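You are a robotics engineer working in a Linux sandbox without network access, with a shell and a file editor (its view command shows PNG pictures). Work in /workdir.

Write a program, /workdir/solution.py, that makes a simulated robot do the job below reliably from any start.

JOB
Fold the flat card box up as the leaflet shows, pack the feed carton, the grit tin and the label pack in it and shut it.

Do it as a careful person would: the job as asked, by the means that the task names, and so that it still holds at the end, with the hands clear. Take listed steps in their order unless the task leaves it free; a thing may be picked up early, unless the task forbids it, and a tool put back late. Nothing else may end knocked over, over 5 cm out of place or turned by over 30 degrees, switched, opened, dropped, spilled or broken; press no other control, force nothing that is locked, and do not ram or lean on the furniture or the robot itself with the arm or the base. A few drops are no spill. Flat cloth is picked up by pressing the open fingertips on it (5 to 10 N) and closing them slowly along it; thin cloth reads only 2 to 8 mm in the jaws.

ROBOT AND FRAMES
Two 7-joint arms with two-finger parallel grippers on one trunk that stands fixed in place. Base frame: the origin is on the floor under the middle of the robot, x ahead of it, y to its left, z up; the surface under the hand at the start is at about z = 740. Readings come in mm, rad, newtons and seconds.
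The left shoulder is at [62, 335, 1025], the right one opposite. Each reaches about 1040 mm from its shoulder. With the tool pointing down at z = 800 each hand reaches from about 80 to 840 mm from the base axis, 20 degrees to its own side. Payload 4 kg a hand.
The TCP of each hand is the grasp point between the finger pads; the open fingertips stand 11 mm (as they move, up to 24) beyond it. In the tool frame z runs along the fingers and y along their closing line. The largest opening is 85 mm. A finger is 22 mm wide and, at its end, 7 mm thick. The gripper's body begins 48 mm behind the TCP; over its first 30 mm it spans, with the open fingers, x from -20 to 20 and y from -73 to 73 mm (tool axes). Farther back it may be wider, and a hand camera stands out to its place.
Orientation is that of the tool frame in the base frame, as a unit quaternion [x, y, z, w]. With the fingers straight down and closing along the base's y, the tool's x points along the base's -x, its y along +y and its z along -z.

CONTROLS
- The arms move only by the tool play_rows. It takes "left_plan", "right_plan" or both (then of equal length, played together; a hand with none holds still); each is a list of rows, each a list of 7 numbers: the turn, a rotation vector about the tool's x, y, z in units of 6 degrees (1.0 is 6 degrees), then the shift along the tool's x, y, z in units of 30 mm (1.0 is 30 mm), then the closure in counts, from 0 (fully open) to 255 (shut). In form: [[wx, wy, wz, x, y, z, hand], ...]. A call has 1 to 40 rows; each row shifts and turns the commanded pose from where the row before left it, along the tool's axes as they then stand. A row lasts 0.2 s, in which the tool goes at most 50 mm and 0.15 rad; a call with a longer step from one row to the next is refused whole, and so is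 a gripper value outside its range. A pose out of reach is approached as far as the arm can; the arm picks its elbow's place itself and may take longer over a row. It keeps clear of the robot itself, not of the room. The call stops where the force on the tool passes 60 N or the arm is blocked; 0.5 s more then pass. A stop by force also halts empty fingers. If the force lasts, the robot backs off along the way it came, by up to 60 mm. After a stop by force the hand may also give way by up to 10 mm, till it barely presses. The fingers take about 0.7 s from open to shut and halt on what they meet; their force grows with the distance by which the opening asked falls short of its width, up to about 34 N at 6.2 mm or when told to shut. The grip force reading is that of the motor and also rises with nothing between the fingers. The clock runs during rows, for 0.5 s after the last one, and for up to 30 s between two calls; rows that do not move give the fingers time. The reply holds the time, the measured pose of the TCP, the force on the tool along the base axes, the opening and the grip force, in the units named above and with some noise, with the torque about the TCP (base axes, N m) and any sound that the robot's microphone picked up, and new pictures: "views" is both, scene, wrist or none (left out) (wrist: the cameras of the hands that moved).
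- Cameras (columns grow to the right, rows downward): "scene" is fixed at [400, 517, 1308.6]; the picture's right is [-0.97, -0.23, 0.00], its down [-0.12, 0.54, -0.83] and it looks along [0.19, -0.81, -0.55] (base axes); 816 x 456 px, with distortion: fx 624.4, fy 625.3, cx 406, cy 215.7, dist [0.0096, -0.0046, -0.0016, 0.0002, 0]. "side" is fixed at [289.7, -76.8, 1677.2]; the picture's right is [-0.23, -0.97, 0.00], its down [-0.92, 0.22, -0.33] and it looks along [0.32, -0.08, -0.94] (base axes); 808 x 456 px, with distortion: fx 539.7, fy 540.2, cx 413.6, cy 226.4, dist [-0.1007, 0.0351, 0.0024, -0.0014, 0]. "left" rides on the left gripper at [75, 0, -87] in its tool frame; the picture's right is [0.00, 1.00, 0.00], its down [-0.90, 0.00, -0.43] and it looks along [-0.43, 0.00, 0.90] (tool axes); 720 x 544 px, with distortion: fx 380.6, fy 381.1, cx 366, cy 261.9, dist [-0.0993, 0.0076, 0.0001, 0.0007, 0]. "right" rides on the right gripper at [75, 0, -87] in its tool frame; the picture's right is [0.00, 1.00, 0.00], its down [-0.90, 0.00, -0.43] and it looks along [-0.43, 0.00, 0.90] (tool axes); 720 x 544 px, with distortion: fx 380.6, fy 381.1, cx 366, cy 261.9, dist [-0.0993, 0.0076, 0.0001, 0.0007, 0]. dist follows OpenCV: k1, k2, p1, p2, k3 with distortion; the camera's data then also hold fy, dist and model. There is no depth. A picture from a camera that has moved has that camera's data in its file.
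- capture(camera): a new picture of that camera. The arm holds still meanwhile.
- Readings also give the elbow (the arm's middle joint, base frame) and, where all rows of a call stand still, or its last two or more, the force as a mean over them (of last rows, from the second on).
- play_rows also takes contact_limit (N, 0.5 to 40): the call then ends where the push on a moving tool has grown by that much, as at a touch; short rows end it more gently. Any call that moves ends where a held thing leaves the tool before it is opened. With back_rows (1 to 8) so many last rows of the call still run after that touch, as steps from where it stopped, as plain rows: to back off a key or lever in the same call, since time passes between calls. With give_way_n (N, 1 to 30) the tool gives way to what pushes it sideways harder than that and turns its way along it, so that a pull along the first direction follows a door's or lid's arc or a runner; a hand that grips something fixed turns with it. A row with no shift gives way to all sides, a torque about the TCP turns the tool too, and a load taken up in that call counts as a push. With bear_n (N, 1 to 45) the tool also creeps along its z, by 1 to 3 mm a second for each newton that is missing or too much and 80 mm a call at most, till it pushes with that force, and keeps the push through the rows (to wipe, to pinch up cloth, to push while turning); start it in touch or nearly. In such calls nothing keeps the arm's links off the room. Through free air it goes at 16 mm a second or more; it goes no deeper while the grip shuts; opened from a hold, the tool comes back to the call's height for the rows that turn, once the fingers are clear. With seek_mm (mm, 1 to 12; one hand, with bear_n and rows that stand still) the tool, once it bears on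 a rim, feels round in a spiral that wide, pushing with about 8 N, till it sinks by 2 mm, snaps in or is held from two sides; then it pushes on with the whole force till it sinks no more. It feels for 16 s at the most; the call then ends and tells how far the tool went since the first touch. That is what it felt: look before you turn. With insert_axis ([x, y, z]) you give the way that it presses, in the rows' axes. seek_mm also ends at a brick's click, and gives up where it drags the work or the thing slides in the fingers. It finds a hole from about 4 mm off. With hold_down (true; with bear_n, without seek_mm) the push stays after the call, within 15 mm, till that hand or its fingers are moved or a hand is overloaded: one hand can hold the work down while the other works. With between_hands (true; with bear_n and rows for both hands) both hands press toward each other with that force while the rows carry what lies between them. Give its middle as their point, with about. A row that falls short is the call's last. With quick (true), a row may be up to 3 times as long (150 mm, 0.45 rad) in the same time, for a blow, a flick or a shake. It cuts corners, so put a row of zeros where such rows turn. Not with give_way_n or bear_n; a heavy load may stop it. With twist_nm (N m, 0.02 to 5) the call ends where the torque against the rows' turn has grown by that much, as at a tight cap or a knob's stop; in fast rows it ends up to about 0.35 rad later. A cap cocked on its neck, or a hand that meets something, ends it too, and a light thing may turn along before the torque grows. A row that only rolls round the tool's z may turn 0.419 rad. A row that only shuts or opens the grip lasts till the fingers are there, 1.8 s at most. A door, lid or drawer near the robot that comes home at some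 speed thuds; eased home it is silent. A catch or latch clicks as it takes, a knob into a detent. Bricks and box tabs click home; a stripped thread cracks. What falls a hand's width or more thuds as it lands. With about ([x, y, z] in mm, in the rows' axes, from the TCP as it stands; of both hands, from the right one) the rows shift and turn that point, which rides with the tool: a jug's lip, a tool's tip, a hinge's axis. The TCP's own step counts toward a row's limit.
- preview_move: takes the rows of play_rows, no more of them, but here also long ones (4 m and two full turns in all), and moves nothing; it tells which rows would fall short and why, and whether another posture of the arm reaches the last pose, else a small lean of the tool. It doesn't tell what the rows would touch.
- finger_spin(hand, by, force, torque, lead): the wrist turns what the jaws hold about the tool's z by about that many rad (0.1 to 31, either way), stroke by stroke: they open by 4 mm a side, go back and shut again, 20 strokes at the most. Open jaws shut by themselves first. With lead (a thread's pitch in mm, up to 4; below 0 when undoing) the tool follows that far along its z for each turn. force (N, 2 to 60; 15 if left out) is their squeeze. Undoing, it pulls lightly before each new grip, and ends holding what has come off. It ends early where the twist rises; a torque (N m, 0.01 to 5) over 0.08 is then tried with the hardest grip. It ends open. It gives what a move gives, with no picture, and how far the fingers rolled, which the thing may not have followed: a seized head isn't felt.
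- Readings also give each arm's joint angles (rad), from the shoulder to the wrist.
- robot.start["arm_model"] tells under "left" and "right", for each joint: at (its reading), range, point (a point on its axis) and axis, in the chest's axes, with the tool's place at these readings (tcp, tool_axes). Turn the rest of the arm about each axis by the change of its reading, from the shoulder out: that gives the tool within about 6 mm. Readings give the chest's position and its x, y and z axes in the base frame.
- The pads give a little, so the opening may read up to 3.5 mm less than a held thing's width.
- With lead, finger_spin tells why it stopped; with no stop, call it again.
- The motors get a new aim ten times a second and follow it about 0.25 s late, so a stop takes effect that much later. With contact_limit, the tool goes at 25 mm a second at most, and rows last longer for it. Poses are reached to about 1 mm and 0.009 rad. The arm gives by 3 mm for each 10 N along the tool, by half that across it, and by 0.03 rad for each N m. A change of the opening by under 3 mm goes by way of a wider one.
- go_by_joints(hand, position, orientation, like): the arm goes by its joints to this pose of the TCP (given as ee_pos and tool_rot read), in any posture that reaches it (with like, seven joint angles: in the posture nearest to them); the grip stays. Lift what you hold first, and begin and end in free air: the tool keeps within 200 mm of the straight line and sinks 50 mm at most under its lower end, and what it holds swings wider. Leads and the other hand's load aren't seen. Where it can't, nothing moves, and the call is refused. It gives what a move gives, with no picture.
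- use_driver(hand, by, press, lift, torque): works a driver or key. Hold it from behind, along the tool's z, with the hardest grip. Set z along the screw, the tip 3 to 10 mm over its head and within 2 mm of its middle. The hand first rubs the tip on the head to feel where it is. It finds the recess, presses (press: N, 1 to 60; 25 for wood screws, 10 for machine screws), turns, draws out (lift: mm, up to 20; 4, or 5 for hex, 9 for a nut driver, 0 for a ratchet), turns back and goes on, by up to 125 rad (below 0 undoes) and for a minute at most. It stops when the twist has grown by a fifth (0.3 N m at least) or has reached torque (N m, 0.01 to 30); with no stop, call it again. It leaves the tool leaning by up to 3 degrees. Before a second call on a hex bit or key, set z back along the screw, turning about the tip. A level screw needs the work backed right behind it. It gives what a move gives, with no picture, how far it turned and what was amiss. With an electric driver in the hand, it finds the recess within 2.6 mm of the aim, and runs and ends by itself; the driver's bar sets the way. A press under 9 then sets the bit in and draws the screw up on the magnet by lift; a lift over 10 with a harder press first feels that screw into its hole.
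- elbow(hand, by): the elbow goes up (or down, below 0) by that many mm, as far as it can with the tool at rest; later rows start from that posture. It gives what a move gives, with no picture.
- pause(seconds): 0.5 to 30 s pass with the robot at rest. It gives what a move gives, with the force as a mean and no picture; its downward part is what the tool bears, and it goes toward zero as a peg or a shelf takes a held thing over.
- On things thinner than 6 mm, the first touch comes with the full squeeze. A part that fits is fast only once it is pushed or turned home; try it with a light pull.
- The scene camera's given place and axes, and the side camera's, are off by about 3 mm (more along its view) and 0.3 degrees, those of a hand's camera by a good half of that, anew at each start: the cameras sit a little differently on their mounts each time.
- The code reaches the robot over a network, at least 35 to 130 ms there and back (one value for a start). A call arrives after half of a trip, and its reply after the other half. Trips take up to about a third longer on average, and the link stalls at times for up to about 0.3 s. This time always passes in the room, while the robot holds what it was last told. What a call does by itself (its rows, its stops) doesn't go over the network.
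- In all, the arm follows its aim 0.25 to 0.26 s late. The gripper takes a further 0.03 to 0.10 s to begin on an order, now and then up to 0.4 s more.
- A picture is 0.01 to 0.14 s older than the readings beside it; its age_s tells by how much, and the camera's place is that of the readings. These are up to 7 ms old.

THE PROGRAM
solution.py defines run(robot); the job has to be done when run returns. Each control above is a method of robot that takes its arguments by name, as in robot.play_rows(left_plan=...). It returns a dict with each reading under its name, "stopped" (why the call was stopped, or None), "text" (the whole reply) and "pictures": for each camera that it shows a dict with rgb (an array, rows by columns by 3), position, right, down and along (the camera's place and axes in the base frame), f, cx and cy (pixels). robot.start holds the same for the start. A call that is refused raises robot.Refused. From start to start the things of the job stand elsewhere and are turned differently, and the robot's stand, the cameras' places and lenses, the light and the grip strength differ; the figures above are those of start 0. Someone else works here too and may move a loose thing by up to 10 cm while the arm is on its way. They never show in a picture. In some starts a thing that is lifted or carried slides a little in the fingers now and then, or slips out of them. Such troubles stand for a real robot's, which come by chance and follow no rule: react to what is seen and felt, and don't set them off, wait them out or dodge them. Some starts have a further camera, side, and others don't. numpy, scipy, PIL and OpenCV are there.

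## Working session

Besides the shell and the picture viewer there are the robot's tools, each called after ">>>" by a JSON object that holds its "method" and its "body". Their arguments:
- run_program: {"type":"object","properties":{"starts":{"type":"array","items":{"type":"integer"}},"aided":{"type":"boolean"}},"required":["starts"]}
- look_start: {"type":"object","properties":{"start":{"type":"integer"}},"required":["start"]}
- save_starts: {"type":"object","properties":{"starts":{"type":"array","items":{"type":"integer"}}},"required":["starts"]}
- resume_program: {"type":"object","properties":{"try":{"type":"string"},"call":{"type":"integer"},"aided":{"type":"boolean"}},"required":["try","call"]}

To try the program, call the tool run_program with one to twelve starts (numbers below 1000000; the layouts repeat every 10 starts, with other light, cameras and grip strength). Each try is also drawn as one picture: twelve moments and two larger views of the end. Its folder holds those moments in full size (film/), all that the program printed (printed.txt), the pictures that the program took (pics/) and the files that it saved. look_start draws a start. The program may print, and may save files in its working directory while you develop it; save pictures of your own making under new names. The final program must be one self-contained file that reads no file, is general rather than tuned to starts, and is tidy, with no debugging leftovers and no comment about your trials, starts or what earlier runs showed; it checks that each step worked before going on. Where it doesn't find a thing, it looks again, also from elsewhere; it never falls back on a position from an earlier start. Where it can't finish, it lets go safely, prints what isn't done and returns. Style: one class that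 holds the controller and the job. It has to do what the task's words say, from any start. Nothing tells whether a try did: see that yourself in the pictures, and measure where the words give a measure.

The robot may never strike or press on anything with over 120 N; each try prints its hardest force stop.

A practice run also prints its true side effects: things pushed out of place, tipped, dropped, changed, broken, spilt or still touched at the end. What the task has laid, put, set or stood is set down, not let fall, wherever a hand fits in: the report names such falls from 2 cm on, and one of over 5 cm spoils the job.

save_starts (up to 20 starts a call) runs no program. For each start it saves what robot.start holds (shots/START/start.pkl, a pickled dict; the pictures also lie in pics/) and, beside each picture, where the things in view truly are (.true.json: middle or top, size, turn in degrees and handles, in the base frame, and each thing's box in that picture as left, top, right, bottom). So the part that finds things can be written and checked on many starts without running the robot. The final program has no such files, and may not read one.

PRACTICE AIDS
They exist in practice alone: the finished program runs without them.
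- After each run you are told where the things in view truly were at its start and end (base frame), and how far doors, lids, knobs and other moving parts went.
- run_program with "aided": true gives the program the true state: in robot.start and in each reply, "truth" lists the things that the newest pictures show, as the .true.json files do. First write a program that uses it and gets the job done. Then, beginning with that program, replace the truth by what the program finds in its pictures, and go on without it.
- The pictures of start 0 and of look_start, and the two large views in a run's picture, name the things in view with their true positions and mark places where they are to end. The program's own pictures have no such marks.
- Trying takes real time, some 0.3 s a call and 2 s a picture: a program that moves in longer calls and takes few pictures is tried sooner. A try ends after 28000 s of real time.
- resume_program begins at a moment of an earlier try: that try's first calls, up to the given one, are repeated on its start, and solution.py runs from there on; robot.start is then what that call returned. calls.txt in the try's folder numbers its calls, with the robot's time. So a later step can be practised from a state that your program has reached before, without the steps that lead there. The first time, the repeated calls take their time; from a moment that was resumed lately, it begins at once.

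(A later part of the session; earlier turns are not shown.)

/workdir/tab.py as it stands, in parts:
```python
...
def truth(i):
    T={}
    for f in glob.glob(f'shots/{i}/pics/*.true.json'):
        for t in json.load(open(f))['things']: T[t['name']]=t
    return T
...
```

View /workdir/runs/002_start0/film.png

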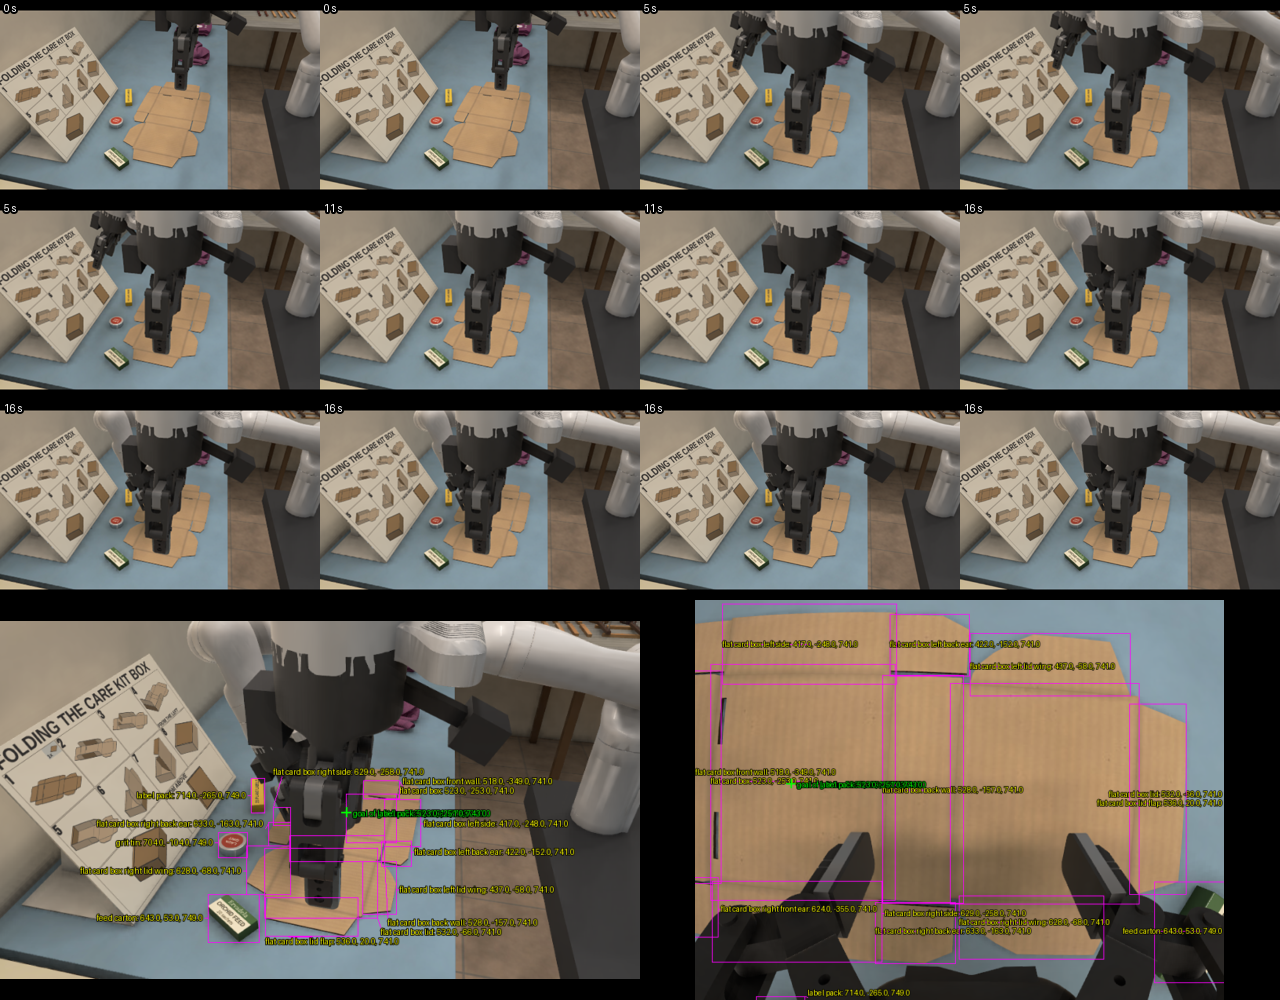

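```bash
cd /workdir; cat > dev/base.py <<'E'
import numpy as np, cv2, pickle
from scipy.spatial.transform import Rotation as Rot
np.set_printoptions(precision=1,suppress=True,linewidth=200)
def unit(v):
    v=np.asarray(v,float); return v/np.linalg.norm(v)
def frame(z,y):
    z=unit(z); y=np.asarray(y,float); y=unit(y-z*(y@z)); return np.column_stack([np.cross(y,z),y,z])
def framex(z,x):
    z=unit(z); x=np.asarray(x,float); x=unit(x-z*(x@z)); return np.column_stack([x,np.cross(z,x),z])
def rot(ax,deg): return Rot.from_rotvec(unit(ax)*np.radians(deg)).as_matrix()
def sd(a): return np.sin(np.radians(a))
def cd(a): return np.cos(np.radians(a))
PTS=np.array([[60,330,-128.4],[60,335.35,0],[60,341.72,210.4],[60,335.35,420.77],[60,328.98,629.2],[60,328.85,735.1],[60,328.66,902.6],[60,328.66,1044.6]])
AX=np.array([[0,0,-1],[0,1,0],[0,0,1],[0,1,0],[0,0,1],[0,1,0],[0,0,1.]])
LO=np.array([-3.054,-2.199,-3.054,0.035,-3.054,-2.042,-3.054]); HI=np.array([3.054,2.199,3.054,2.53,3.054,2.042,3.054])
def fk(h,q):
    P=PTS.copy(); A=AX.copy()
    if h=='right': P[:,1]*=-1; A[:,2]*=-1
    P[:,2]+=1024.8; T=np.diag([-1.,-1,1])
    for j in range(7):
        R=cv2.Rodrigues(A[j]*q[j])[0]
        P[j+1:]=(P[j+1:]-P[j])@R.T+P[j]; A[j+1:]=A[j+1:]@R.T; T=R@T
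    return P,A,T
def ik(h,p,R,q0=None,it=60):
    best=None
    for q7 in ((0,2,-2) if q0 is None else (None,)):
        q=np.array([0.,0.7,-0.3,1.3,0.2,1.2,q7]) if q0 is None else np.array(q0,float)
        for i in range(it):
            P,A,T=fk(h,q)
            e=np.r_[(p-P[7])/300,Rot.from_matrix(R@T.T).as_rotvec()]
            if np.linalg.norm(e)<1e-4 and i>15: break
            J=np.vstack([np.cross(A,P[7]-P[:7]).T/300,A.T])
            Ji=J.T@np.linalg.inv(J@J.T+1e-3*np.eye(6))
            g=np.zeros(7); g[2]=-0.5-q[2]
            dq=Ji@e+(np.eye(7)-Ji@J)@g*(0.3 if i<15 else 0)
            q=q+dq*min(1,0.4/np.abs(dq).max()); q[6]=(q[6]+np.pi)%(2*np.pi)-np.pi; q=np.clip(q,LO,HI)
        err=np.linalg.norm(e)
        if best is None or err<best[1]-1e-3: best=(q,err)
    return best
class Base:
    def __init__(s,robot):
        s.r=robot; s.last=robot.start; s.truth={}; s.ang={}
        s.grip={h:(0 if s.last[h+'_finger_gap']>80 else 255) for h in ('left','right')}
        s.cmd={}
        s.note(robot.start)
        s.O=np.zeros(3); s.B=np.eye(3)
    def note(s,r):
        if 'left_ee_pos' in r: s.last=r
        s.now={}
        for t in (r.get('truth') or []):
            s.truth[t['name']]=t
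            if 'now' in t: s.now[t['name'][14:]]=t['now']
        return r
    def setbox(s):
        t=s.truth['flat card box']; s.O=np.array([t['centre'][0],t['centre'][1],740.]); s.B=rot([0,0,1],t['yaw'])
    def pose(s,h):
        return np.array(s.last[h+'_ee_pos'],float), Rot.from_quat(s.last[h+'_tool_rot']).as_matrix()
    def bpose(s,h):
        p,R=s.pose(h); return s.B.T@(p-s.O), s.B.T@R
    def rows(s,h,wps,step=40,ang=0.12):
        p,R=s.pose(h); rows=[]
        for (p1,R1) in wps:
            p1=np.asarray(p1,float)
            rv=Rot.from_matrix(R.T@R1).as_rotvec()
            n=int(max(1,np.ceil(np.linalg.norm(p1-p)/step),np.ceil(np.linalg.norm(rv)/ang)))
            d=(p1-p)/n
            for i in range(n):
                rows.append([float(x) for x in list(np.degrees(rv/n)/6)+list(R.T@d/30)+[s.grip[h]]])
                R=R@Rot.from_rotvec(rv/n).as_matrix()
            p=p1
        return rows
    def play(s,plans,**kw):
        n=max(len(v) for v in plans.values())
        for h in plans: plans[h]=plans[h]+[[0.]*6+[s.grip[h]]]*(n-len(plans[h]))
        for i in range(0,n,40):
            r=s.note(s.r.play_rows(**{h+'_plan':v[i:i+40] for h,v in plans.items()},**kw))
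            for l in r['text'].split('\n'):
                if not l.startswith(('t:','left_','right_','chest','left joints','right joints')): print('   !',l[:200])
            if r['stopped']: break
        return r
    def go(s,h,p,R,step=40,ang=0.12,**kw):
        return s.play({h:s.rows(h,[(p,R)],step,ang)},**kw)
    def W(s,p,R,off):
        R=s.B@R; return s.O+s.B@np.asarray(p,float)-R@np.asarray(off,float),R
    def path(s,h,pts,R,off=(0,0,24),step=40,ang=0.12,**kw):
        Rs=R if isinstance(R,list) else [R]*len(pts)
        return s.play({h:s.rows(h,[s.W(p,Q,off) for p,Q in zip(pts,Rs)],step,ang)},**kw)
    def joints(s,h,p,R,off=(0,0,24)):
        p,R=s.W(p,R,off); q,e=ik(h,p,R)
        r=s.note(s.r.go_by_joints(hand=h,position=[float(x) for x in p],orientation=[float(x) for x in Rot.from_matrix(R).as_quat()],like=[float(x) for x in q]))
        print('joints',h,np.round(q,2).tolist(),round(e,4),r[h+'_joint angles'])
    def tip(s,h,off=(0,0,24)):
        p,R=s.bpose(h); return p+R@np.asarray(off,float)
    def force(s,h): return s.B.T@np.array(s.last[h+'_force'])
    def show(s,tag,h=None,off=(0,0,24)):
        t=s.truth.get('flat card box',{})
        print(tag,' '.join(f"{k[0]}:{s.tip(k,off if k==h else (0,0,24))} F{s.force(k)}" for k in ([h] if h else ['left','right'])),t.get('centre'),t.get('yaw'),t.get('tilt'),{k:v for k,v in s.now.items() if abs(v)>0.5})
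    def cap(s,c):
        return s.note(s.r.capture(camera=c))
    def still(s,h,n=3,**kw):
        return s.play({h:[[0.]*6+[s.grip[h]]]*n},**kw)
E
cat > dev/e2.py <<'E'
def run(robot):
    b=Base(robot); b.setbox()
    b.grip={'left':255,'right':255}
    b.play({'left':[[0.]*6+[255]]*4,'right':[[0.]*6+[255]]*4})
    RL=framex([0,-sd(35),-cd(35)],[1,0,0])
    RR=framex([0,sd(25),-cd(25)],[0,1,0])
    b.joints('left',[10,50,150],RL)
    b.joints('right',[-140,-20,150],RR)
    b.cap('side')
    b.path('left',[[10,50,15]],RL); b.show('l above')
    b.path('left',[[10,50,0]],RL,contact_limit=3,step=2); b.show('l touch')
    b.still('left',6,bear_n=15,hold_down=True); b.show('l hold')
    off=(-11,0,24)
    b.path('right',[[-145,-20,10]],RR,off); b.show('r above','right',off)
    b.path('right',[[-145,-20,-5]],RR,off,contact_limit=2,step=1); b.show('r touch','right',off)
    b.still('right'); b.show('r still','right',off)
    b.cap('side'); b.cap('right'); b.cap('scene'); b.show('x')
    for i in range(3):
        b.path('right',[b.tip('right',off)+[0,0,0.5]],RR,off); b.show('r up','right',off)
E
cat dev/base.py dev/e2.py > solution.py
```

```text
(no output)
```

>>> {"method": "run_program", "body": {"starts": [1], "aided": true}}

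```text
start 1: the program ran to its end; ended at 29 s after 16 calls; force stops 0; side effects: kit box is still touched; picture: runs/003_start1/film.png
truly, at the start (base frame, mm): flat card box middle [533.0, -49.0, 741.0], turned 9.0 degrees; feed carton middle [764.0, 108.0, 749.0], turned 61.0 degrees; flat card box inside top [533.0, -47.0, 743.0], turned 9.0 degrees; grit tin middle [709.0, 216.0, 749.0], turned 13.0 degrees; label pack middle [724.0, -26.0, 749.0], turned -91.0 degrees; flat card box front wall middle [549.0, -144.0, 741.0], turned to -0.0 degrees (shut 90.0, open 0.0); flat card box wall top middle [553.0, -171.0, 741.0], turned to -0.0 degrees (shut 90.0, open 0.0); flat card box inner wall middle [557.0, -199.0, 741.0], turned to 0.0 degrees (shut 90.0, open 0.0); flat card box left front ear middle [444.0, -162.0, 741.0], turned to -0.0 degrees (shut 90.0, open 0.0); flat card box left side middle [428.0, -66.0, 741.0], turned to -0.0 degrees (shut 90.0, open 0.0); flat card box right front ear middle [653.0, -128.0, 741.0], turned to -0.0 degrees (shut 90.0, open 0.0); flat card box right side middle [638.0, -32.0, 741.0], turned to -0.0 degrees (shut 90.0, open 0.0); flat card box back wall middle [518.0, 46.0, 741.0], turned to -0.0 degrees (shut 90.0, open 0.0); flat card box left back ear middle [413.0, 29.0, 741.0], turned to 0.0 degrees (shut 90.0, open 0.0); flat card box lid flap middle [490.0, 221.0, 741.0], turned to 0.0 degrees (shut 90.0, open 0.0); flat card box right back ear middle [623.0, 63.0, 741.0], turned to 0.0 degrees (shut 90.0, open 0.0)
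truly, at the end (base frame, mm): flat card box middle [536.0, -53.0, 741.0], turned 9.0 degrees; feed carton middle [764.0, 108.0, 749.0], turned 61.0 degrees; flat card box inside top [536.0, -52.0, 743.0], turned 9.0 degrees; grit tin middle [709.0, 216.0, 749.0], turned 13.0 degrees; label pack middle [724.0, -26.0, 749.0], turned -91.0 degrees; flat card box back wall middle [521.0, 42.0, 742.0], turned to 0.1 degrees (shut 90.0, open 0.0); flat card box left side middle [431.0, -70.0, 742.0], turned to 0.1 degrees (shut 90.0, open 0.0); flat card box left front ear middle [447.0, -166.0, 742.0], turned to -0.0 degrees (shut 90.0, open 0.0); flat card box right back ear middle [626.0, 58.0, 742.0], turned to 0.1 degrees (shut 90.0, open 0.0); flat card box right side middle [641.0, -37.0, 742.0], turned to 0.1 degrees (shut 90.0, open 0.0); flat card box left back ear middle [417.0, 24.0, 742.0], turned to 0.1 degrees (shut 90.0, open 0.0); flat card box lid middle [507.0, 132.0, 742.0], turned to -0.2 degrees (shut 90.0, open 0.0); flat card box right lid wing middle [601.0, 150.0, 742.0], turned to 0.0 degrees (shut 90.0, open 0.0); flat card box front wall middle [552.0, -148.0, 742.0], turned to 0.2 degrees (shut 90.0, open 0.0); flat card box left lid wing middle [412.0, 119.0, 742.0], turned to 0.0 degrees (shut 90.0, open 0.0); flat card box wall top middle [556.0, -176.0, 742.0], turned to 0.0 degrees (shut 90.0, open 0.0)
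truly, parts that move: flat card box front wall turns from 90 (shut) to 0 (open) degrees: -0 at the start, -0 to 0.2 on the way, 0.2 at the end; flat card box wall top turns from 90 (shut) to 0 (open) degrees: -0 at the start, -0 to -0 on the way, 0 at the end; flat card box inner wall turns from 90 (shut) to 0 (open) degrees: 0 at the start, 0 to 0 on the way, 0 at the end; flat card box left front ear turns from 90 (shut) to 0 (open) degrees: -0 at the start, -0 to -0 on the way, -0 at the end; flat card box left side turns from 90 (shut) to 0 (open) degrees: -0 at the start, -0 to 0.1 on the way, 0.1 at the end; flat card box right front ear turns from 90 (shut) to 0 (open) degrees: -0 at the start, -0 to -0 on the way, -0 at the end; flat card box right side turns from 90 (shut) to 0 (open) degrees: -0 at the start, -0 to 0.1 on the way, 0.1 at the end; flat card box back wall turns from 90 (shut) to 0 (open) degrees: -0 at the start, -0 to 0.2 on the way, 0.1 at the end
joints left [-0.04, 0.66, -0.53, 1.71, -0.4, 0.57, -0.19] 0.0 [-0.035, 0.656, -0.522, 1.705, -0.41, 0.574, -0.183]
joints right [-0.21, 0.46, -0.65, 1.98, -0.24, 0.71, 1.53] 0.0 [-0.22, 0.463, -0.658, 1.976, -0.234, 0.707, 1.527]
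l above l:[ 9.9 50.4 15.8] F[-0.1 -0.3 -0.1] r:[-139.9  -20.   150.2] F[ 0.6  0.  -0.6] [533.0, -49.0, 741.0] 9.0 0 {}
   ! stopped in row 7 (left hand): the force on the tool changed by as much as was asked; the commanded pose now lies on the row's line, as far along as the tool got
l touch l:[ 9.3 50.6  5.5] F[ 0.5 -0.4 -0.2] r:[-139.8  -20.   150.1] F[-0.7 -0.4  0.4] [534.0, -49.0, 741.0] 9.0 0 {}
l hold l:[12.1 46.   3.9] F[-2.1  6.3 14.6] r:[-140.   -19.8  150.3] F[ 0.   0.1 -1. ] [536.0, -53.0, 741.0] 9.0 0 {}
r above r:[-144.1  -18.3    9.4] F[0.1 0.2 0.9] [536.0, -53.0, 741.0] 9.0 0 {}
   ! stopped in row 14 (right hand): the force on the tool changed by as much as was asked; the commanded pose now lies on the row's line, as far along as the tool got
r touch r:[-146.9  -21.7   -0.1] F[ 0.2 -0.3 -1. ] [536.0, -53.0, 741.0] 9.0 0 {}
r still r:[-147.   -21.7   -0.1] F[0.5 0.7 1.1] [536.0, -53.0, 741.0] 9.0 0 {}
x l:[12.1 45.2  4. ] F[-1.1  5.  15.1] r:[-147.   -11.7    4.5] F[0.5 0.7 1.1] [536.0, -53.0, 741.0] 9.0 0 {}
r up r:[-147.2  -21.5   -0.1] F[ 0.1 -0.6 -0.4] [536.0, -53.0, 741.0] 9.0 0 {}
r up r:[-146.4  -21.2    0.5] F[-0.8 -1.  -0.3] [536.0, -53.0, 741.0] 9.0 0 {}
r up r:[-146.9  -21.1    1.7] F[-0.7  1.1 -0.3] [536.0, -53.0, 741.0] 9.0 0 {}
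```

```bash
cd /workdir; cat > dev/e3.py <<'E'
def run(robot):
    b=Base(robot); b.setbox()
    RR=framex([0,sd(25),-cd(25)],[0,1,0])
    print(RR)
    off=(-11,7*RR[0,1],24)
    b.path('right',[[-136,-20,0.7]],RR,off,step=2); b.show('r','right',off)
    for x in np.arange(-133,-125,1.):
        b.path('right',[[x,-20,0.7]],RR,off,step=2); b.still('right'); b.show(f'r {x}','right',off)
        if b.force('right')[0]<-5: break
    r0=-81.5-x
    for a in (2,5,10,15,20,30,40,50,60,70,80,90):
        r=r0+(0 if a<40 else -(a-40)/5)
        b.path('right',[[-81.5-r*cd(a),-20,0.7+r*sd(a)]],RR,off,step=2); b.still('right'); b.show(f'a {a}','right',off)
        if a in (20,60): b.cap('right')
    b.cap('side')
E
cat dev/base.py dev/e3.py > solution.py
```

```text
(no output)
```

>>> {"method": "resume_program", "body": {"try": "003_start1", "call": 16, "aided": true}}

```text
start 1: the program ran to its end; ended at 75 s after 44 calls; force stops 0; side effects: kit box is still touched; picture: runs/004_start1/film.png
truly, at the start (base frame, mm): flat card box middle [533.0, -49.0, 741.0], turned 9.0 degrees; feed carton middle [764.0, 108.0, 749.0], turned 61.0 degrees; flat card box inside top [533.0, -47.0, 743.0], turned 9.0 degrees; grit tin middle [709.0, 216.0, 749.0], turned 13.0 degrees; label pack middle [724.0, -26.0, 749.0], turned -91.0 degrees; flat card box front wall middle [549.0, -144.0, 741.0], turned to -0.0 degrees (shut 90.0, open 0.0); flat card box wall top middle [553.0, -171.0, 741.0], turned to -0.0 degrees (shut 90.0, open 0.0); flat card box inner wall middle [557.0, -199.0, 741.0], turned to 0.0 degrees (shut 90.0, open 0.0); flat card box left front ear middle [444.0, -162.0, 741.0], turned to -0.0 degrees (shut 90.0, open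 0.0); flat card box left side middle [428.0, -66.0, 741.0], turned to -0.0 degrees (shut 90.0, open 0.0); flat card box right front ear middle [653.0, -128.0, 741.0], turned to -0.0 degrees (shut 90.0, open 0.0); flat card box right side middle [638.0, -32.0, 741.0], turned to -0.0 degrees (shut 90.0, open 0.0); flat card box back wall middle [518.0, 46.0, 741.0], turned to -0.0 degrees (shut 90.0, open 0.0); flat card box left back ear middle [413.0, 29.0, 741.0], turned to 0.0 degrees (shut 90.0, open 0.0); flat card box lid flap middle [490.0, 221.0, 741.0], turned to 0.0 degrees (shut 90.0, open 0.0); flat card box right back ear middle [623.0, 63.0, 741.0], turned to 0.0 degrees (shut 90.0, open 0.0)
truly, at the end (base frame, mm): flat card box middle [539.0, -54.0, 741.0], turned 9.0 degrees; feed carton middle [764.0, 108.0, 749.0], turned 61.0 degrees; flat card box inside top [539.0, -52.0, 743.0], turned 9.0 degrees; grit tin middle [709.0, 216.0, 749.0], turned 13.0 degrees; label pack middle [724.0, -26.0, 749.0], turned -91.0 degrees; flat card box back wall middle [523.0, 41.0, 742.0], turned to 0.1 degrees (shut 90.0, open 0.0); flat card box left side middle [434.0, -71.0, 742.0], turned to 0.1 degrees (shut 90.0, open 0.0); flat card box left front ear middle [450.0, -168.0, 742.0], turned to -0.0 degrees (shut 90.0, open 0.0); flat card box right back ear middle [628.0, 58.0, 742.0], turned to 0.1 degrees (shut 90.0, open 0.0); flat card box right side middle [644.0, -37.0, 742.0], turned to 0.1 degrees (shut 90.0, open 0.0); flat card box left back ear middle [419.0, 23.0, 742.0], turned to 0.1 degrees (shut 90.0, open 0.0); flat card box lid middle [508.0, 131.0, 742.0], turned to -0.2 degrees (shut 90.0, open 0.0); flat card box front wall middle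 [555.0, -149.0, 742.0], turned to 0.1 degrees (shut 90.0, open 0.0); flat card box wall top middle [559.0, -177.0, 742.0], turned to -0.0 degrees (shut 90.0, open 0.0); flat card box right lid wing middle [602.0, 149.0, 742.0], turned to 0.0 degrees (shut 90.0, open 0.0); flat card box left lid wing middle [414.0, 118.0, 742.0], turned to -0.0 degrees (shut 90.0, open 0.0)
truly, parts that move: flat card box front wall turns from 90 (shut) to 0 (open) degrees: -0 at the start, -0 to 0.2 on the way, 0.1 at the end; flat card box wall top turns from 90 (shut) to 0 (open) degrees: -0 at the start, -0 to -0 on the way, -0 at the end; flat card box inner wall turns from 90 (shut) to 0 (open) degrees: 0 at the start, 0 to 0 on the way, 0 at the end; flat card box left front ear turns from 90 (shut) to 0 (open) degrees: -0 at the start, -0 to -0 on the way, -0 at the end; flat card box left side turns from 90 (shut) to 0 (open) degrees: -0 at the start, -0 to 7.7 on the way, 0.1 at the end; flat card box right front ear turns from 90 (shut) to 0 (open) degrees: -0 at the start, -0 to -0 on the way, -0 at the end; flat card box right side turns from 90 (shut) to 0 (open) degrees: -0 at the start, -0 to 0.1 on the way, 0.1 at the end; flat card box back wall turns from 90 (shut) to 0 (open) degrees: -0 at the start, -0 to 0.2 on the way, 0.1 at the end
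[[ 0.   1.   0. ]
 [ 0.9 -0.   0.4]
 [ 0.4  0.  -0.9]]
r r:[-136.9  -20.3   -0.2] F[0.6 0.  0.6] [536.0, -53.0, 741.0] 9.0 0 {}
r -133.0 r:[-132.7  -20.6    1.4] F[ 1.1 -0.5 -0.5] [536.0, -54.0, 741.0] 9.0 0 {}
r -132.0 r:[-132.2  -19.6    0.7] F[-0.1  0.4  1.2] [536.0, -54.0, 741.0] 9.0 0 {}
r -131.0 r:[-129.8  -19.7    0.8] F[-0.7 -0.3 -0.5] [536.0, -54.0, 741.0] 9.0 0 {}
r -130.0 r:[-130.7  -19.9    1.4] F[ 0.7  0.9 -1.2] [536.0, -54.0, 741.0] 9.0 0 {}
r -129.0 r:[-129.2  -20.3    0.3] F[-1.5  0.4  0. ] [536.0, -54.0, 741.0] 9.0 0 {}
r -128.0 r:[-129.   -20.3    0.2] F[-3.7 -1.6 -0.2] [536.0, -54.0, 741.0] 9.0 0 {}
r -127.0 r:[-128.3  -20.2    0.8] F[-4.7 -2.6 -0.2] [537.0, -54.0, 741.0] 9.0 0 {'left side': 0.7}
r -126.0 r:[-126.8  -20.6    0.3] F[-5.2 -2.8 -0.3] [538.0, -54.0, 741.0] 9.0 0 {}
a 2 r:[-126.6  -20.5    1.3] F[-6.5 -2.9 -1.4] [538.0, -54.0, 741.0] 9.0 0 {'left side': 1.5}
a 5 r:[-126.1  -20.2    5.2] F[-5.9 -2.  -0.6] [539.0, -54.0, 741.0] 9.0 0 {'left side': 5.6}
a 10 r:[-125.   -19.9    6.9] F[-7.  -3.  -1.4] [539.0, -54.0, 741.0] 9.0 0 {'left side': 7.7}
a 15 r:[-120.   -18.2   14.3] F[0.1 0.5 0.4] [539.0, -54.0, 741.0] 9.0 0 {}
a 20 r:[-123.6  -19.7   15.9] F[0.6 0.6 0.1] [539.0, -54.0, 741.0] 9.0 0 {}
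a 30 r:[-120.9  -19.9   22.6] F[-0.8  0.1  0.8] [539.0, -54.0, 741.0] 9.0 0 {}
a 40 r:[-115.4  -19.8   29.7] F[-0.2  0.2 -0.4] [539.0, -54.0, 741.0] 9.0 0 {}
a 50 r:[-108.6  -20.1   32.7] F[ 0.2 -0.3 -0.1] [539.0, -54.0, 741.0] 9.0 0 {}
a 60 r:[-102.1  -20.9   35.8] F[-0.2 -0.7 -0.3] [539.0, -54.0, 741.0] 9.0 0 {}
a 70 r:[-94.6 -20.5  36.4] F[0.2 0.3 0.2] [539.0, -54.0, 741.0] 9.0 0 {}
a 80 r:[-87.9 -19.7  36.6] F[-0.1  0.5  0.7] [539.0, -54.0, 741.0] 9.0 0 {}
a 90 r:[-80.8 -19.8  35. ] F[-0.4 -0.5  0.8] [539.0, -54.0, 741.0] 9.0 0 {}
```

```bash
cd /workdir; python3 - <<'E'
s=open('dev/base.py').read()
s=s.replace("""        p,R=s.pose(h); rows=[]
""","""        p,R=s.cmd.get(h) or s.pose(h); rows=[]
""").replace("""            p=p1
        return rows""","""            p=p1
        s.cmd[h]=(p,R)
        return rows""").replace("""            if r['stopped']: break
""","""            if r['stopped'] or 'out of reach' in r['text'] or 'bear_n' in kw:
                for h in plans: s.cmd.pop(h,None)
            if r['stopped']: break
""").replace("""        print('joints',h""","""        s.cmd[h]=(p,R)
        print('joints',h""")
open('dev/base.py','w').write(s)
E
cat > dev/e4.py <<'E'
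def run(robot):
    b=Base(robot); b.setbox()
    RR=framex([0,sd(25),-cd(25)],[0,1,0])
    off=(-11,7,24)
    b.path('right',[[-150,-20,30]],RR,off); b.show('r','right',off)
    for p in ([-150,-20,30],[-150,-20,20],[-150,-20,19],[-150,-20,18],[-150,-20,17],[-149,-20,17],[-148,-20,17],[-147,-20,17],[-147,-20,27],[-180,-20,27],[-150,-20,27],[-150,-60,27],[-150,-20,27],[-150,-20,127],[-150,-20,27]):
        b.path('right',[p],RR,off); e=b.tip('right',off)-p; 
        b.still('right'); e2=b.tip('right',off)-p
        print(p,e,e2,np.degrees(Rot.from_matrix(b.bpose('right')[1]@RR.T).as_rotvec()),b.force('right'))
    b.path('right',[[-136,-20,5],[-136,-20,0.5]],RR,off,step=4); b.show('r','right',off)
    b.path('right',[[-128,-20,0.5]],RR,off,step=2); b.show('r','right',off)
    r0=46.5
    def arc(a0,a1): 
        return [[-81.5-r0*cd(a)+(0 if a<30 else (a-30)/6)*cd(a),-20,0.5+(r0-(0 if a<30 else (a-30)/6))*sd(a)] for a in np.arange(a0,a1+0.1,5)]
    for a in range(5,91,15):
        b.path('right',arc(a,a+10),RR,off); b.show(f'a {a+10}','right',off)
E
cat dev/base.py dev/e4.py > solution.py
```

```text
(no output)
```

>>> {"method": "resume_program", "body": {"try": "003_start1", "call": 16, "aided": true}}

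```text
start 1: the program ran to its end; ended at 71 s after 39 calls; force stops 0; side effects: kit box is still touched; picture: runs/005_start1/film.png
truly, at the start (base frame, mm): flat card box middle [533.0, -49.0, 741.0], turned 9.0 degrees; feed carton middle [764.0, 108.0, 749.0], turned 61.0 degrees; flat card box inside top [533.0, -47.0, 743.0], turned 9.0 degrees; grit tin middle [709.0, 216.0, 749.0], turned 13.0 degrees; label pack middle [724.0, -26.0, 749.0], turned -91.0 degrees; flat card box front wall middle [549.0, -144.0, 741.0], turned to -0.0 degrees (shut 90.0, open 0.0); flat card box wall top middle [553.0, -171.0, 741.0], turned to -0.0 degrees (shut 90.0, open 0.0); flat card box inner wall middle [557.0, -199.0, 741.0], turned to 0.0 degrees (shut 90.0, open 0.0); flat card box left front ear middle [444.0, -162.0, 741.0], turned to -0.0 degrees (shut 90.0, open 0.0); flat card box left side middle [428.0, -66.0, 741.0], turned to -0.0 degrees (shut 90.0, open 0.0); flat card box right front ear middle [653.0, -128.0, 741.0], turned to -0.0 degrees (shut 90.0, open 0.0); flat card box right side middle [638.0, -32.0, 741.0], turned to -0.0 degrees (shut 90.0, open 0.0); flat card box back wall middle [518.0, 46.0, 741.0], turned to -0.0 degrees (shut 90.0, open 0.0); flat card box left back ear middle [413.0, 29.0, 741.0], turned to 0.0 degrees (shut 90.0, open 0.0); flat card box lid flap middle [490.0, 221.0, 741.0], turned to 0.0 degrees (shut 90.0, open 0.0); flat card box right back ear middle [623.0, 63.0, 741.0], turned to 0.0 degrees (shut 90.0, open 0.0)
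truly, at the end (base frame, mm): flat card box middle [536.0, -54.0, 741.0], turned 9.0 degrees; feed carton middle [764.0, 108.0, 749.0], turned 61.0 degrees; flat card box inside top [536.0, -53.0, 743.0], turned 9.0 degrees; grit tin middle [709.0, 216.0, 749.0], turned 13.0 degrees; label pack middle [724.0, -26.0, 749.0], turned -91.0 degrees; flat card box back wall middle [521.0, 41.0, 742.0], turned to 0.2 degrees (shut 90.0, open 0.0); flat card box left side middle [432.0, -71.0, 742.0], turned to 1.0 degrees (shut 90.0, open 0.0); flat card box left front ear middle [447.0, -167.0, 742.0], turned to -0.0 degrees (shut 90.0, open 0.0); flat card box right back ear middle [626.0, 57.0, 742.0], turned to 0.1 degrees (shut 90.0, open 0.0); flat card box right side middle [641.0, -38.0, 742.0], turned to 0.1 degrees (shut 90.0, open 0.0); flat card box left back ear middle [417.0, 23.0, 742.0], turned to 0.1 degrees (shut 90.0, open 0.0); flat card box lid middle [507.0, 131.0, 742.0], turned to -0.2 degrees (shut 90.0, open 0.0); flat card box front wall middle [552.0, -149.0, 742.0], turned to 0.1 degrees (shut 90.0, open 0.0); flat card box wall top middle [556.0, -177.0, 742.0], turned to -0.0 degrees (shut 90.0, open 0.0); flat card box right lid wing middle [601.0, 149.0, 742.0], turned to 0.0 degrees (shut 90.0, open 0.0); flat card box left lid wing middle [412.0, 118.0, 742.0], turned to -0.0 degrees (shut 90.0, open 0.0)
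truly, parts that move: flat card box front wall turns from 90 (shut) to 0 (open) degrees: -0 at the start, -0 to 0.2 on the way, 0.1 at the end; flat card box wall top turns from 90 (shut) to 0 (open) degrees: -0 at the start, -0 to -0 on the way, -0 at the end; flat card box inner wall turns from 90 (shut) to 0 (open) degrees: 0 at the start, 0 to 0 on the way, 0 at the end; flat card box left front ear turns from 90 (shut) to 0 (open) degrees: -0 at the start, -0 to -0 on the way, -0 at the end; flat card box left side turns from 90 (shut) to 0 (open) degrees: -0 at the start, -0 to 1 on the way, 1 at the end; flat card box right front ear turns from 90 (shut) to 0 (open) degrees: -0 at the start, -0 to -0 on the way, -0 at the end; flat card box right side turns from 90 (shut) to 0 (open) degrees: -0 at the start, -0 to 0.1 on the way, 0.1 at the end; flat card box back wall turns from 90 (shut) to 0 (open) degrees: -0 at the start, -0 to 0.2 on the way, 0.2 at the end
r r:[-150.2  -20.4   29.4] F[-0.1  0.4 -0.1] [536.0, -53.0, 741.0] 9.0 0 {}
[-150, -20, 30] [-0.6 -0.3 -0.3] [-0.7 -0.3 -0.3] [0.2 0.2 0.3] [ 0.3 -0.7 -0.3]
[-150, -20, 20] [-0.5 -0.1  0.3] [-0.3 -0.2  0.6] [0.2 0.2 0.3] [-0.1  0.4  1.2]
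[-150, -20, 19] [-0.3  0.   0.3] [-0.2  0.   0.4] [0.2 0.2 0.3] [-0.8  0.3 -0.2]
[-150, -20, 18] [-0.3  0.2  0.2] [-0.1  0.2  0.3] [0.2 0.2 0.3] [ 0.3 -0.1 -1.1]
[-150, -20, 17] [ 0.5 -0.5  0.2] [ 0.5 -0.5  0.2] [0.2 0.2 0.3] [-1.  -0.  -0.4]
[-149, -20, 17] [ 0.8 -0.4  0.7] [ 0.7 -0.4  0.6] [0.2 0.2 0.3] [-0.6 -1.1  0.5]
[-148, -20, 17] [1.  0.  0.7] [0.8 0.1 0.6] [0.2 0.2 0.3] [-0.3 -0.1  0.3]
[-147, -20, 17] [ 0.8 -0.5 -0.3] [ 0.6 -0.5 -0.3] [0.2 0.2 0.3] [ 0.3 -0.  -0.7]
[-147, -20, 27] [ 0.9 -1.1  0.3] [ 0.7 -1.1  0.5] [0.2 0.2 0.3] [-0.6 -0.  -0.4]
[-180, -20, 27] [ 0.2 -1.5  2. ] [-0.6 -2.1  2.1] [0.2 0.2 0.3] [ 0.8 -0.  -0.8]
[-150, -20, 27] [-0.6 -0.9 -0.1] [-0.6 -1.   0.1] [0.2 0.2 0.3] [ 1.1  0.2 -0.5]
[-150, -60, 27] [-1.  -0.7 -0.2] [-0.9 -0.5 -0.2] [0.2 0.2 0.3] [-0.4 -0.1 -0.5]
[-150, -20, 27] [-0.7 -0.8 -1.3] [-0.8 -1.2 -1. ] [-0.   0.2  0.1] [-1.5  0.2  0.8]
[-150, -20, 127] [0.  1.2 0.4] [0.  1.4 0.1] [-0.   0.2  0.1] [-0.   0.4  0.9]
[-150, -20, 27] [-0.8 -0.4 -0.7] [-0.8 -0.3 -0.3] [0.  0.2 0.2] [ 0.3 -0.1 -0.7]
r r:[-135.6  -20.7    0.6] F[-0.1  0.1  0.1] [536.0, -54.0, 741.0] 9.0 0 {}
r r:[-129.1  -20.5    0.8] F[-1.6 -0.9  1. ] [536.0, -54.0, 741.0] 9.0 0 {}
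a 15 r:[-126.1  -21.    12.8] F[ 0.1 -1.2  0.4] [536.0, -54.0, 741.0] 9.0 0 {'left side': 1.0}
a 30 r:[-121.3  -20.7   24.3] F[ 0.7 -0.4 -0.2] [536.0, -54.0, 741.0] 9.0 0 {'left side': 1.0}
a 45 r:[-112.6  -21.2   31.2] F[ 0.2 -0.1  0.7] [536.0, -54.0, 741.0] 9.0 0 {'left side': 1.0}
a 60 r:[-102.   -20.9   37. ] F[ 0.1  0.2 -0.2] [536.0, -54.0, 741.0] 9.0 0 {'left side': 1.0}
a 75 r:[-91.3 -21.2  37.6] F[ 0.4 -0.1  0.5] [536.0, -54.0, 741.0] 9.0 0 {'left side': 1.0}
a 90 r:[-80.5 -20.7  37.4] F[ 0.7  0.2 -0.5] [536.0, -54.0, 741.0] 9.0 0 {'left side': 1.0}
```

```bash
cd /workdir; cat >> dev/base.py <<'E'
    def exact(s,h,p,R,off=(0,0,24),tol=0.35,n=4,axes=(1,1,1)):
        p=np.asarray(p,float); s.path(h,[p],R,off); c=p.copy()
        for i in range(n):
            e=(p-s.tip(h,off))*axes
            if np.abs(e).max()<tol: break
            c=c+e; s.path(h,[c],R,off)
        return c-p
E
cat > dev/e5.py <<'E'
def trial(b,name,R,off,z0,F=6,extra=0,amax=30,da=3,y=-20):
    b.setbox()
    b.path('right',[[-140,y,20]],R,off)
    bias=b.exact('right',[-134,y,z0],R,off)
    x=-130
    for i in range(8):
        x-=-1.5
        b.path('right',[bias+[x,y,z0]],R,off,step=2)
        if b.force('right')[0]<-F: break
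    b.show(name+f' x={x}','right',off)
    r0=-81.5-x
    def P(a):
        v=np.array([-r0+extra*a/amax,z0-1.5]); return bias+[-81.5+v[0]*cd(a)+v[1]*sd(a),y,1.5-v[0]*sd(a)+v[1]*cd(a)]
    for a0 in range(0,amax,15):
        b.path('right',[P(a) for a in np.arange(a0+da,a0+15.1,da)],R,off); b.show(f'    a {a0+15}','right',off)
        if b.now['left side']<a0: break
    else:
        b.path('right',[P(a) for a in np.arange(amax,-0.1,-da)],R,off)
    b.path('right',[b.tip('right',off)+[-8,0,0]],R,off); b.show('    back','right',off)
def run(robot):
    b=Base(robot); b.setbox()
    R0=framex([0,sd(25),-cd(25)],[0,1,0])
    trial(b,'vertical face',R0,(-11,7,24),0.4)
    trial(b,'vertical face',R0,(-11,7,24),0.4,F=9)
    R1=rot([0,1,0],-5)@R0
    trial(b,'lean out 5',R1,(-11,7,24),1.5)
    trial(b,'lean out 5',R1,(-11,7,24),1.5,F=9)
    R1=rot([0,1,0],15)@R0
    trial(b,'lean in 15',R1,(-11,7,24),0.5)
    b.cap('side')
E
cat dev/base.py dev/e5.py > solution.py
```

```text
(no output)
```

>>> {"method": "resume_program", "body": {"try": "003_start1", "call": 16, "aided": true}}

```text
start 1: the program ran to its end; ended at 97 s after 75 calls; force stops 0; side effects: kit box is still touched; picture: runs/006_start1/film.png
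truly, at the start (base frame, mm): flat card box middle [533.0, -49.0, 741.0], turned 9.0 degrees; feed carton middle [764.0, 108.0, 749.0], turned 61.0 degrees; flat card box inside top [533.0, -47.0, 743.0], turned 9.0 degrees; grit tin middle [709.0, 216.0, 749.0], turned 13.0 degrees; label pack middle [724.0, -26.0, 749.0], turned -91.0 degrees; flat card box front wall middle [549.0, -144.0, 741.0], turned to -0.0 degrees (shut 90.0, open 0.0); flat card box wall top middle [553.0, -171.0, 741.0], turned to -0.0 degrees (shut 90.0, open 0.0); flat card box inner wall middle [557.0, -199.0, 741.0], turned to 0.0 degrees (shut 90.0, open 0.0); flat card box left front ear middle [444.0, -162.0, 741.0], turned to -0.0 degrees (shut 90.0, open 0.0); flat card box left side middle [428.0, -66.0, 741.0], turned to -0.0 degrees (shut 90.0, open 0.0); flat card box right front ear middle [653.0, -128.0, 741.0], turned to -0.0 degrees (shut 90.0, open 0.0); flat card box right side middle [638.0, -32.0, 741.0], turned to -0.0 degrees (shut 90.0, open 0.0); flat card box back wall middle [518.0, 46.0, 741.0], turned to -0.0 degrees (shut 90.0, open 0.0); flat card box left back ear middle [413.0, 29.0, 741.0], turned to 0.0 degrees (shut 90.0, open 0.0); flat card box lid flap middle [490.0, 221.0, 741.0], turned to 0.0 degrees (shut 90.0, open 0.0); flat card box right back ear middle [623.0, 63.0, 741.0], turned to 0.0 degrees (shut 90.0, open 0.0)
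truly, at the end (base frame, mm): flat card box middle [542.0, -55.0, 741.0], turned 11.0 degrees; feed carton middle [764.0, 108.0, 749.0], turned 61.0 degrees; flat card box inside top [542.0, -53.0, 743.0], turned 11.0 degrees; grit tin middle [709.0, 216.0, 749.0], turned 13.0 degrees; label pack middle [724.0, -26.0, 749.0], turned -91.0 degrees; flat card box back wall middle [525.0, 40.0, 742.0], turned to 0.1 degrees (shut 90.0, open 0.0); flat card box left side middle [438.0, -74.0, 741.0], turned to 0.0 degrees (shut 90.0, open 0.0); flat card box left front ear middle [456.0, -170.0, 742.0], turned to 0.0 degrees (shut 90.0, open 0.0); flat card box right back ear middle [629.0, 59.0, 742.0], turned to 0.1 degrees (shut 90.0, open 0.0); flat card box right side middle [647.0, -35.0, 742.0], turned to 0.1 degrees (shut 90.0, open 0.0); flat card box left back ear middle [420.0, 20.0, 742.0], turned to 0.1 degrees (shut 90.0, open 0.0); flat card box lid middle [508.0, 130.0, 742.0], turned to -0.2 degrees (shut 90.0, open 0.0); flat card box right lid wing middle [601.0, 150.0, 742.0], turned to 0.0 degrees (shut 90.0, open 0.0); flat card box front wall middle [560.0, -149.0, 742.0], turned to 0.1 degrees (shut 90.0, open 0.0); flat card box left lid wing middle [414.0, 115.0, 742.0], turned to -0.0 degrees (shut 90.0, open 0.0); flat card box wall top middle [565.0, -177.0, 742.0], turned to -0.0 degrees (shut 90.0, open 0.0)
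truly, parts that move: flat card box front wall turns from 90 (shut) to 0 (open) degrees: -0 at the start, -0 to 0.2 on the way, 0.1 at the end; flat card box wall top turns from 90 (shut) to 0 (open) degrees: -0 at the start, -0 to -0 on the way, -0 at the end; flat card box inner wall turns from 90 (shut) to 0 (open) degrees: 0 at the start, 0 to 0 on the way, 0 at the end; flat card box left front ear turns from 90 (shut) to 0 (open) degrees: -0 at the start, -0 to -0 on the way, 0 at the end; flat card box left side turns from 90 (shut) to 0 (open) degrees: -0 at the start, -0 to 11.9 on the way, 0 at the end; flat card box right front ear turns from 90 (shut) to 0 (open) degrees: -0 at the start, -0 to -0 on the way, -0 at the end; flat card box right side turns from 90 (shut) to 0 (open) degrees: -0 at the start, -0 to 0.1 on the way, 0.1 at the end; flat card box back wall turns from 90 (shut) to 0 (open) degrees: -0 at the start, -0 to 0.2 on the way, 0.1 at the end
vertical face x=-125.5 r:[-128.2  -21.    -0.2] F[-6.4 -2.1  5.1] [537.0, -54.0, 741.0] 9.0 0 {}
    a 15 r:[-123.3  -20.7   11.2] F[ 0.8 -1.4  0.3] [538.0, -54.0, 741.0] 9.0 0 {}
    a 30 r:[-119.6  -20.4   21.9] F[-0.4 -0.  -0.4] [538.0, -54.0, 741.0] 9.0 0 {}
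    back r:[-127.2  -21.4   22. ] F[0.9 0.2 0.2] [538.0, -54.0, 741.0] 9.0 0 {}
vertical face x=-119.5 r:[-127.1  -20.8   -0.3] F[-9.8 -2.5  3.2] [539.0, -54.0, 741.0] 10.0 0 {}
    a 15 r:[-124.9  -20.8    8.4] F[-7.7 -3.1 -0.7] [540.0, -54.0, 741.0] 10.0 0 {'left side': 10.2}
    a 30 r:[-115.6  -20.    19.5] F[0.1 0.5 0.7] [541.0, -54.0, 741.0] 10.0 0 {}
    back r:[-123.7  -20.9   18.2] F[ 0.1 -0.   0.6] [541.0, -54.0, 741.0] 10.0 0 {}
lean out 5 x=-118.0 r:[-118.2  -21.3    3.1] F[-2.5  0.3  4.7] [541.0, -54.0, 741.0] 10.0 0 {}
    a 15 r:[-115.8  -21.1   11.2] F[ 0.9  0.9 -0.5] [541.0, -54.0, 741.0] 10.0 0 {}
    a 30 r:[-112.7  -21.4   19. ] F[-1.   0.4 -0.6] [541.0, -54.0, 741.0] 10.0 0 {}
    back r:[-120.5  -21.7   18.2] F[-0.9 -0.6 -0.4] [541.0, -54.0, 741.0] 10.0 0 {}
lean out 5 x=-118.0 r:[-118.8  -19.8    3.1] F[-1.2  0.7  3.7] [541.0, -55.0, 741.0] 10.0 0 {}
    a 15 r:[-117.5  -19.9   10.5] F[-0.1 -1.1 -0.9] [541.0, -55.0, 741.0] 10.0 0 {}
    a 30 r:[-113.6  -20.2   19.6] F[ 0.  -0.4  0.3] [541.0, -55.0, 741.0] 10.0 0 {}
    back r:[-121.1  -20.5   19.4] F[ 0.5  0.9 -1.2] [541.0, -55.0, 741.0] 10.0 0 {}
lean in 15 x=-122.5 r:[-128.4  -20.4    0.3] F[-6.7 -1.8  0.6] [541.0, -55.0, 741.0] 10.0 0 {'left side': 0.6}
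    a 15 r:[-126.7  -20.5   10.2] F[-7.2 -4.4 -1.7] [542.0, -55.0, 741.0] 10.0 0 {'left side': 11.9}
    a 30 r:[-117.9  -19.2   22. ] F[ 0.8 -0.5  0. ] [542.0, -55.0, 741.0] 11.0 0 {}
    back r:[-126.   -20.5   22.2] F[-0.7 -0.5 -0.4] [542.0, -55.0, 741.0] 11.0 0 {}
```

```bash
cd /workdir; cat >> dev/base.py <<'E'
    def press(s,h,p,R,off,F,d=(0,0,-1),k=2.5,n=6):
        d=unit(d); c=np.asarray(p,float); s.path(h,[c],R,off,step=5)
        for i in range(n):
            f=-s.force(h)@d
            if f>0.85*F: break
            c=c+d*min(6,(F-f)/k if f>2 else 4); s.path(h,[c],R,off,step=3)
        return c
E
cat > dev/e6.py <<'E'
def run(robot):
    b=Base(robot); b.setbox()
    RL=framex([0,-sd(35),-cd(35)],[1,0,0])
    b.path('left',[b.tip('left')+[0,0,10],[0,20,15]],RL)
    c=b.press('left',[0,20,5],RL,(0,0,24),35); print(c); b.show('hold')
    R=framex([0,sd(25),-cd(25)],[0,1,0]); off=(-11,7,24); y=-10
    b.setbox()
    b.path('right',[[-140,y,20]],R,off)
    bias=b.exact('right',[-134,y,0.6],R,off)
    c=b.press('right',bias+[-128,y,0.6],R,off,18,d=(1,0,0),k=2); print(c,bias); b.show('push',None,off)
    v=c-bias-[-81.5,y,1.5]
    def P(a,dr=0):
        r=v[0]+dr
        return bias+[-81.5+r*cd(a)+v[2]*sd(a),y,1.5-r*sd(a)+v[2]*cd(a)]
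    for a in range(6,140,6):
        b.path('right',[P(a-3),P(a)],R,off); b.still('right'); th=b.now['left side']; F=b.force('right')
        b.show(f'a {a} Ft {-F[0]*sd(th)-F[2]*cd(th):.1f} Fr {-F[0]*cd(th)+F[2]*sd(th):.1f}','right',off)
        if th<a/2-8: break
    b.cap('side')
    b.path('right',[[-130,y,40]],R,off,step=10); b.show('released','right',off)
    robot.pause(seconds=5); b.still('right'); b.show('later','right',off)
E
cat dev/base.py dev/e6.py > solution.py
```

```text
(no output)
```

>>> {"method": "resume_program", "body": {"try": "003_start1", "call": 16, "aided": true}}

```text
start 1: the program ran to its end; ended at 58 s after 25 calls; force stops 0; side effects: kit box is still touched; picture: runs/007_start1/film.png
truly, at the start (base frame, mm): flat card box middle [533.0, -49.0, 741.0], turned 9.0 degrees; feed carton middle [764.0, 108.0, 749.0], turned 61.0 degrees; flat card box inside top [533.0, -47.0, 743.0], turned 9.0 degrees; grit tin middle [709.0, 216.0, 749.0], turned 13.0 degrees; label pack middle [724.0, -26.0, 749.0], turned -91.0 degrees; flat card box front wall middle [549.0, -144.0, 741.0], turned to -0.0 degrees (shut 90.0, open 0.0); flat card box wall top middle [553.0, -171.0, 741.0], turned to -0.0 degrees (shut 90.0, open 0.0); flat card box inner wall middle [557.0, -199.0, 741.0], turned to 0.0 degrees (shut 90.0, open 0.0); flat card box left front ear middle [444.0, -162.0, 741.0], turned to -0.0 degrees (shut 90.0, open 0.0); flat card box left side middle [428.0, -66.0, 741.0], turned to -0.0 degrees (shut 90.0, open 0.0); flat card box right front ear middle [653.0, -128.0, 741.0], turned to -0.0 degrees (shut 90.0, open 0.0); flat card box right side middle [638.0, -32.0, 741.0], turned to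 -0.0 degrees (shut 90.0, open 0.0); flat card box back wall middle [518.0, 46.0, 741.0], turned to -0.0 degrees (shut 90.0, open 0.0); flat card box left back ear middle [413.0, 29.0, 741.0], turned to 0.0 degrees (shut 90.0, open 0.0); flat card box lid flap middle [490.0, 221.0, 741.0], turned to 0.0 degrees (shut 90.0, open 0.0); flat card box right back ear middle [623.0, 63.0, 741.0], turned to 0.0 degrees (shut 90.0, open 0.0)
truly, at the end (base frame, mm): flat card box middle [542.0, -54.0, 741.0], turned 9.0 degrees; feed carton middle [764.0, 108.0, 749.0], turned 61.0 degrees; flat card box inside top [542.0, -52.0, 743.0], turned 9.0 degrees; grit tin middle [709.0, 216.0, 749.0], turned 13.0 degrees; label pack middle [724.0, -26.0, 749.0], turned -91.0 degrees; flat card box back wall middle [526.0, 41.0, 742.0], turned to 0.2 degrees (shut 90.0, open 0.0); flat card box left side middle [437.0, -72.0, 741.0], turned to 0.1 degrees (shut 90.0, open 0.0); flat card box right side middle [647.0, -37.0, 742.0], turned to 0.1 degrees (shut 90.0, open 0.0); flat card box left front ear middle [454.0, -168.0, 742.0], turned to 0.0 degrees (shut 90.0, open 0.0); flat card box left back ear middle [422.0, 23.0, 742.0], turned to 0.2 degrees (shut 90.0, open 0.0); flat card box right back ear middle [631.0, 58.0, 742.0], turned to 0.1 degrees (shut 90.0, open 0.0); flat card box front wall middle [558.0, -149.0, 742.0], turned to 0.6 degrees (shut 90.0, open 0.0); flat card box lid middle [511.0, 131.0, 742.0], turned to -0.2 degrees (shut 90.0, open 0.0); flat card box wall top middle [563.0, -176.0, 742.0], turned to 0.0 degrees (shut 90.0, open 0.0); flat card box right front ear middle [663.0, -133.0, 742.0], turned to -0.0 degrees (shut 90.0, open 0.0); flat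 card box left lid wing middle [417.0, 118.0, 742.0], turned to -0.0 degrees (shut 90.0, open 0.0)
truly, parts that move: flat card box front wall turns from 90 (shut) to 0 (open) degrees: -0 at the start, -0 to 0.6 on the way, 0.6 at the end; flat card box wall top turns from 90 (shut) to 0 (open) degrees: -0 at the start, -0 to -0 on the way, 0 at the end; flat card box inner wall turns from 90 (shut) to 0 (open) degrees: 0 at the start, 0 to 0 on the way, 0 at the end; flat card box left front ear turns from 90 (shut) to 0 (open) degrees: -0 at the start, -0 to -0 on the way, 0 at the end; flat card box left side turns from 90 (shut) to 0 (open) degrees: -0 at the start, -0 to 0.1 on the way, 0.1 at the end; flat card box right front ear turns from 90 (shut) to 0 (open) degrees: -0 at the start, -0 to -0 on the way, -0 at the end; flat card box right side turns from 90 (shut) to 0 (open) degrees: -0 at the start, -0 to 0.1 on the way, 0.1 at the end; flat card box back wall turns from 90 (shut) to 0 (open) degrees: -0 at the start, -0 to 0.2 on the way, 0.2 at the end
[ 0.  20.  -8.5]
hold l:[-1.5 19.4  4. ] F[-7.3  7.7 33.4] r:[-149.3   -6.3    6.3] F[ 0.6 -0.5  1.2] [536.0, -54.0, 741.0] 9.0 0 {}
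[-109.3   -9.1    1.8] [-0.5  0.9  1.2]
push l:[ 3.6 19.4  4.1] F[-0.   5.  32.7] r:[-128.    -1.     6.1] F[-15.7  -3.5   7.4] [541.0, -54.0, 741.0] 9.0 0 {'front wall': 0.6}
a 6 Ft 0.2 Fr 0.3 r:[-109.3  -10.3    4.2] F[-0.3  0.6 -0.2] [542.0, -54.0, 741.0] 9.0 0 {'front wall': 0.6}
a 12 Ft 1.0 Fr -0.0 r:[-108.7  -10.2    7. ] F[ 0.   0.3 -1. ] [542.0, -54.0, 741.0] 9.0 0 {'front wall': 0.6}
a 18 Ft -0.5 Fr -0.4 r:[-108.7  -10.4   10.4] F[ 0.4 -0.9  0.5] [542.0, -54.0, 741.0] 9.0 0 {'front wall': 0.6}
released r:[-130.7  -10.9   39.6] F[ 0.1  0.1 -0.7] [542.0, -54.0, 741.0] 9.0 0 {'front wall': 0.6}
later r:[-130.5  -10.7   39.3] F[-0.  -0.2  0.3] [542.0, -54.0, 741.0] 9.0 0 {'front wall': 0.6}
```

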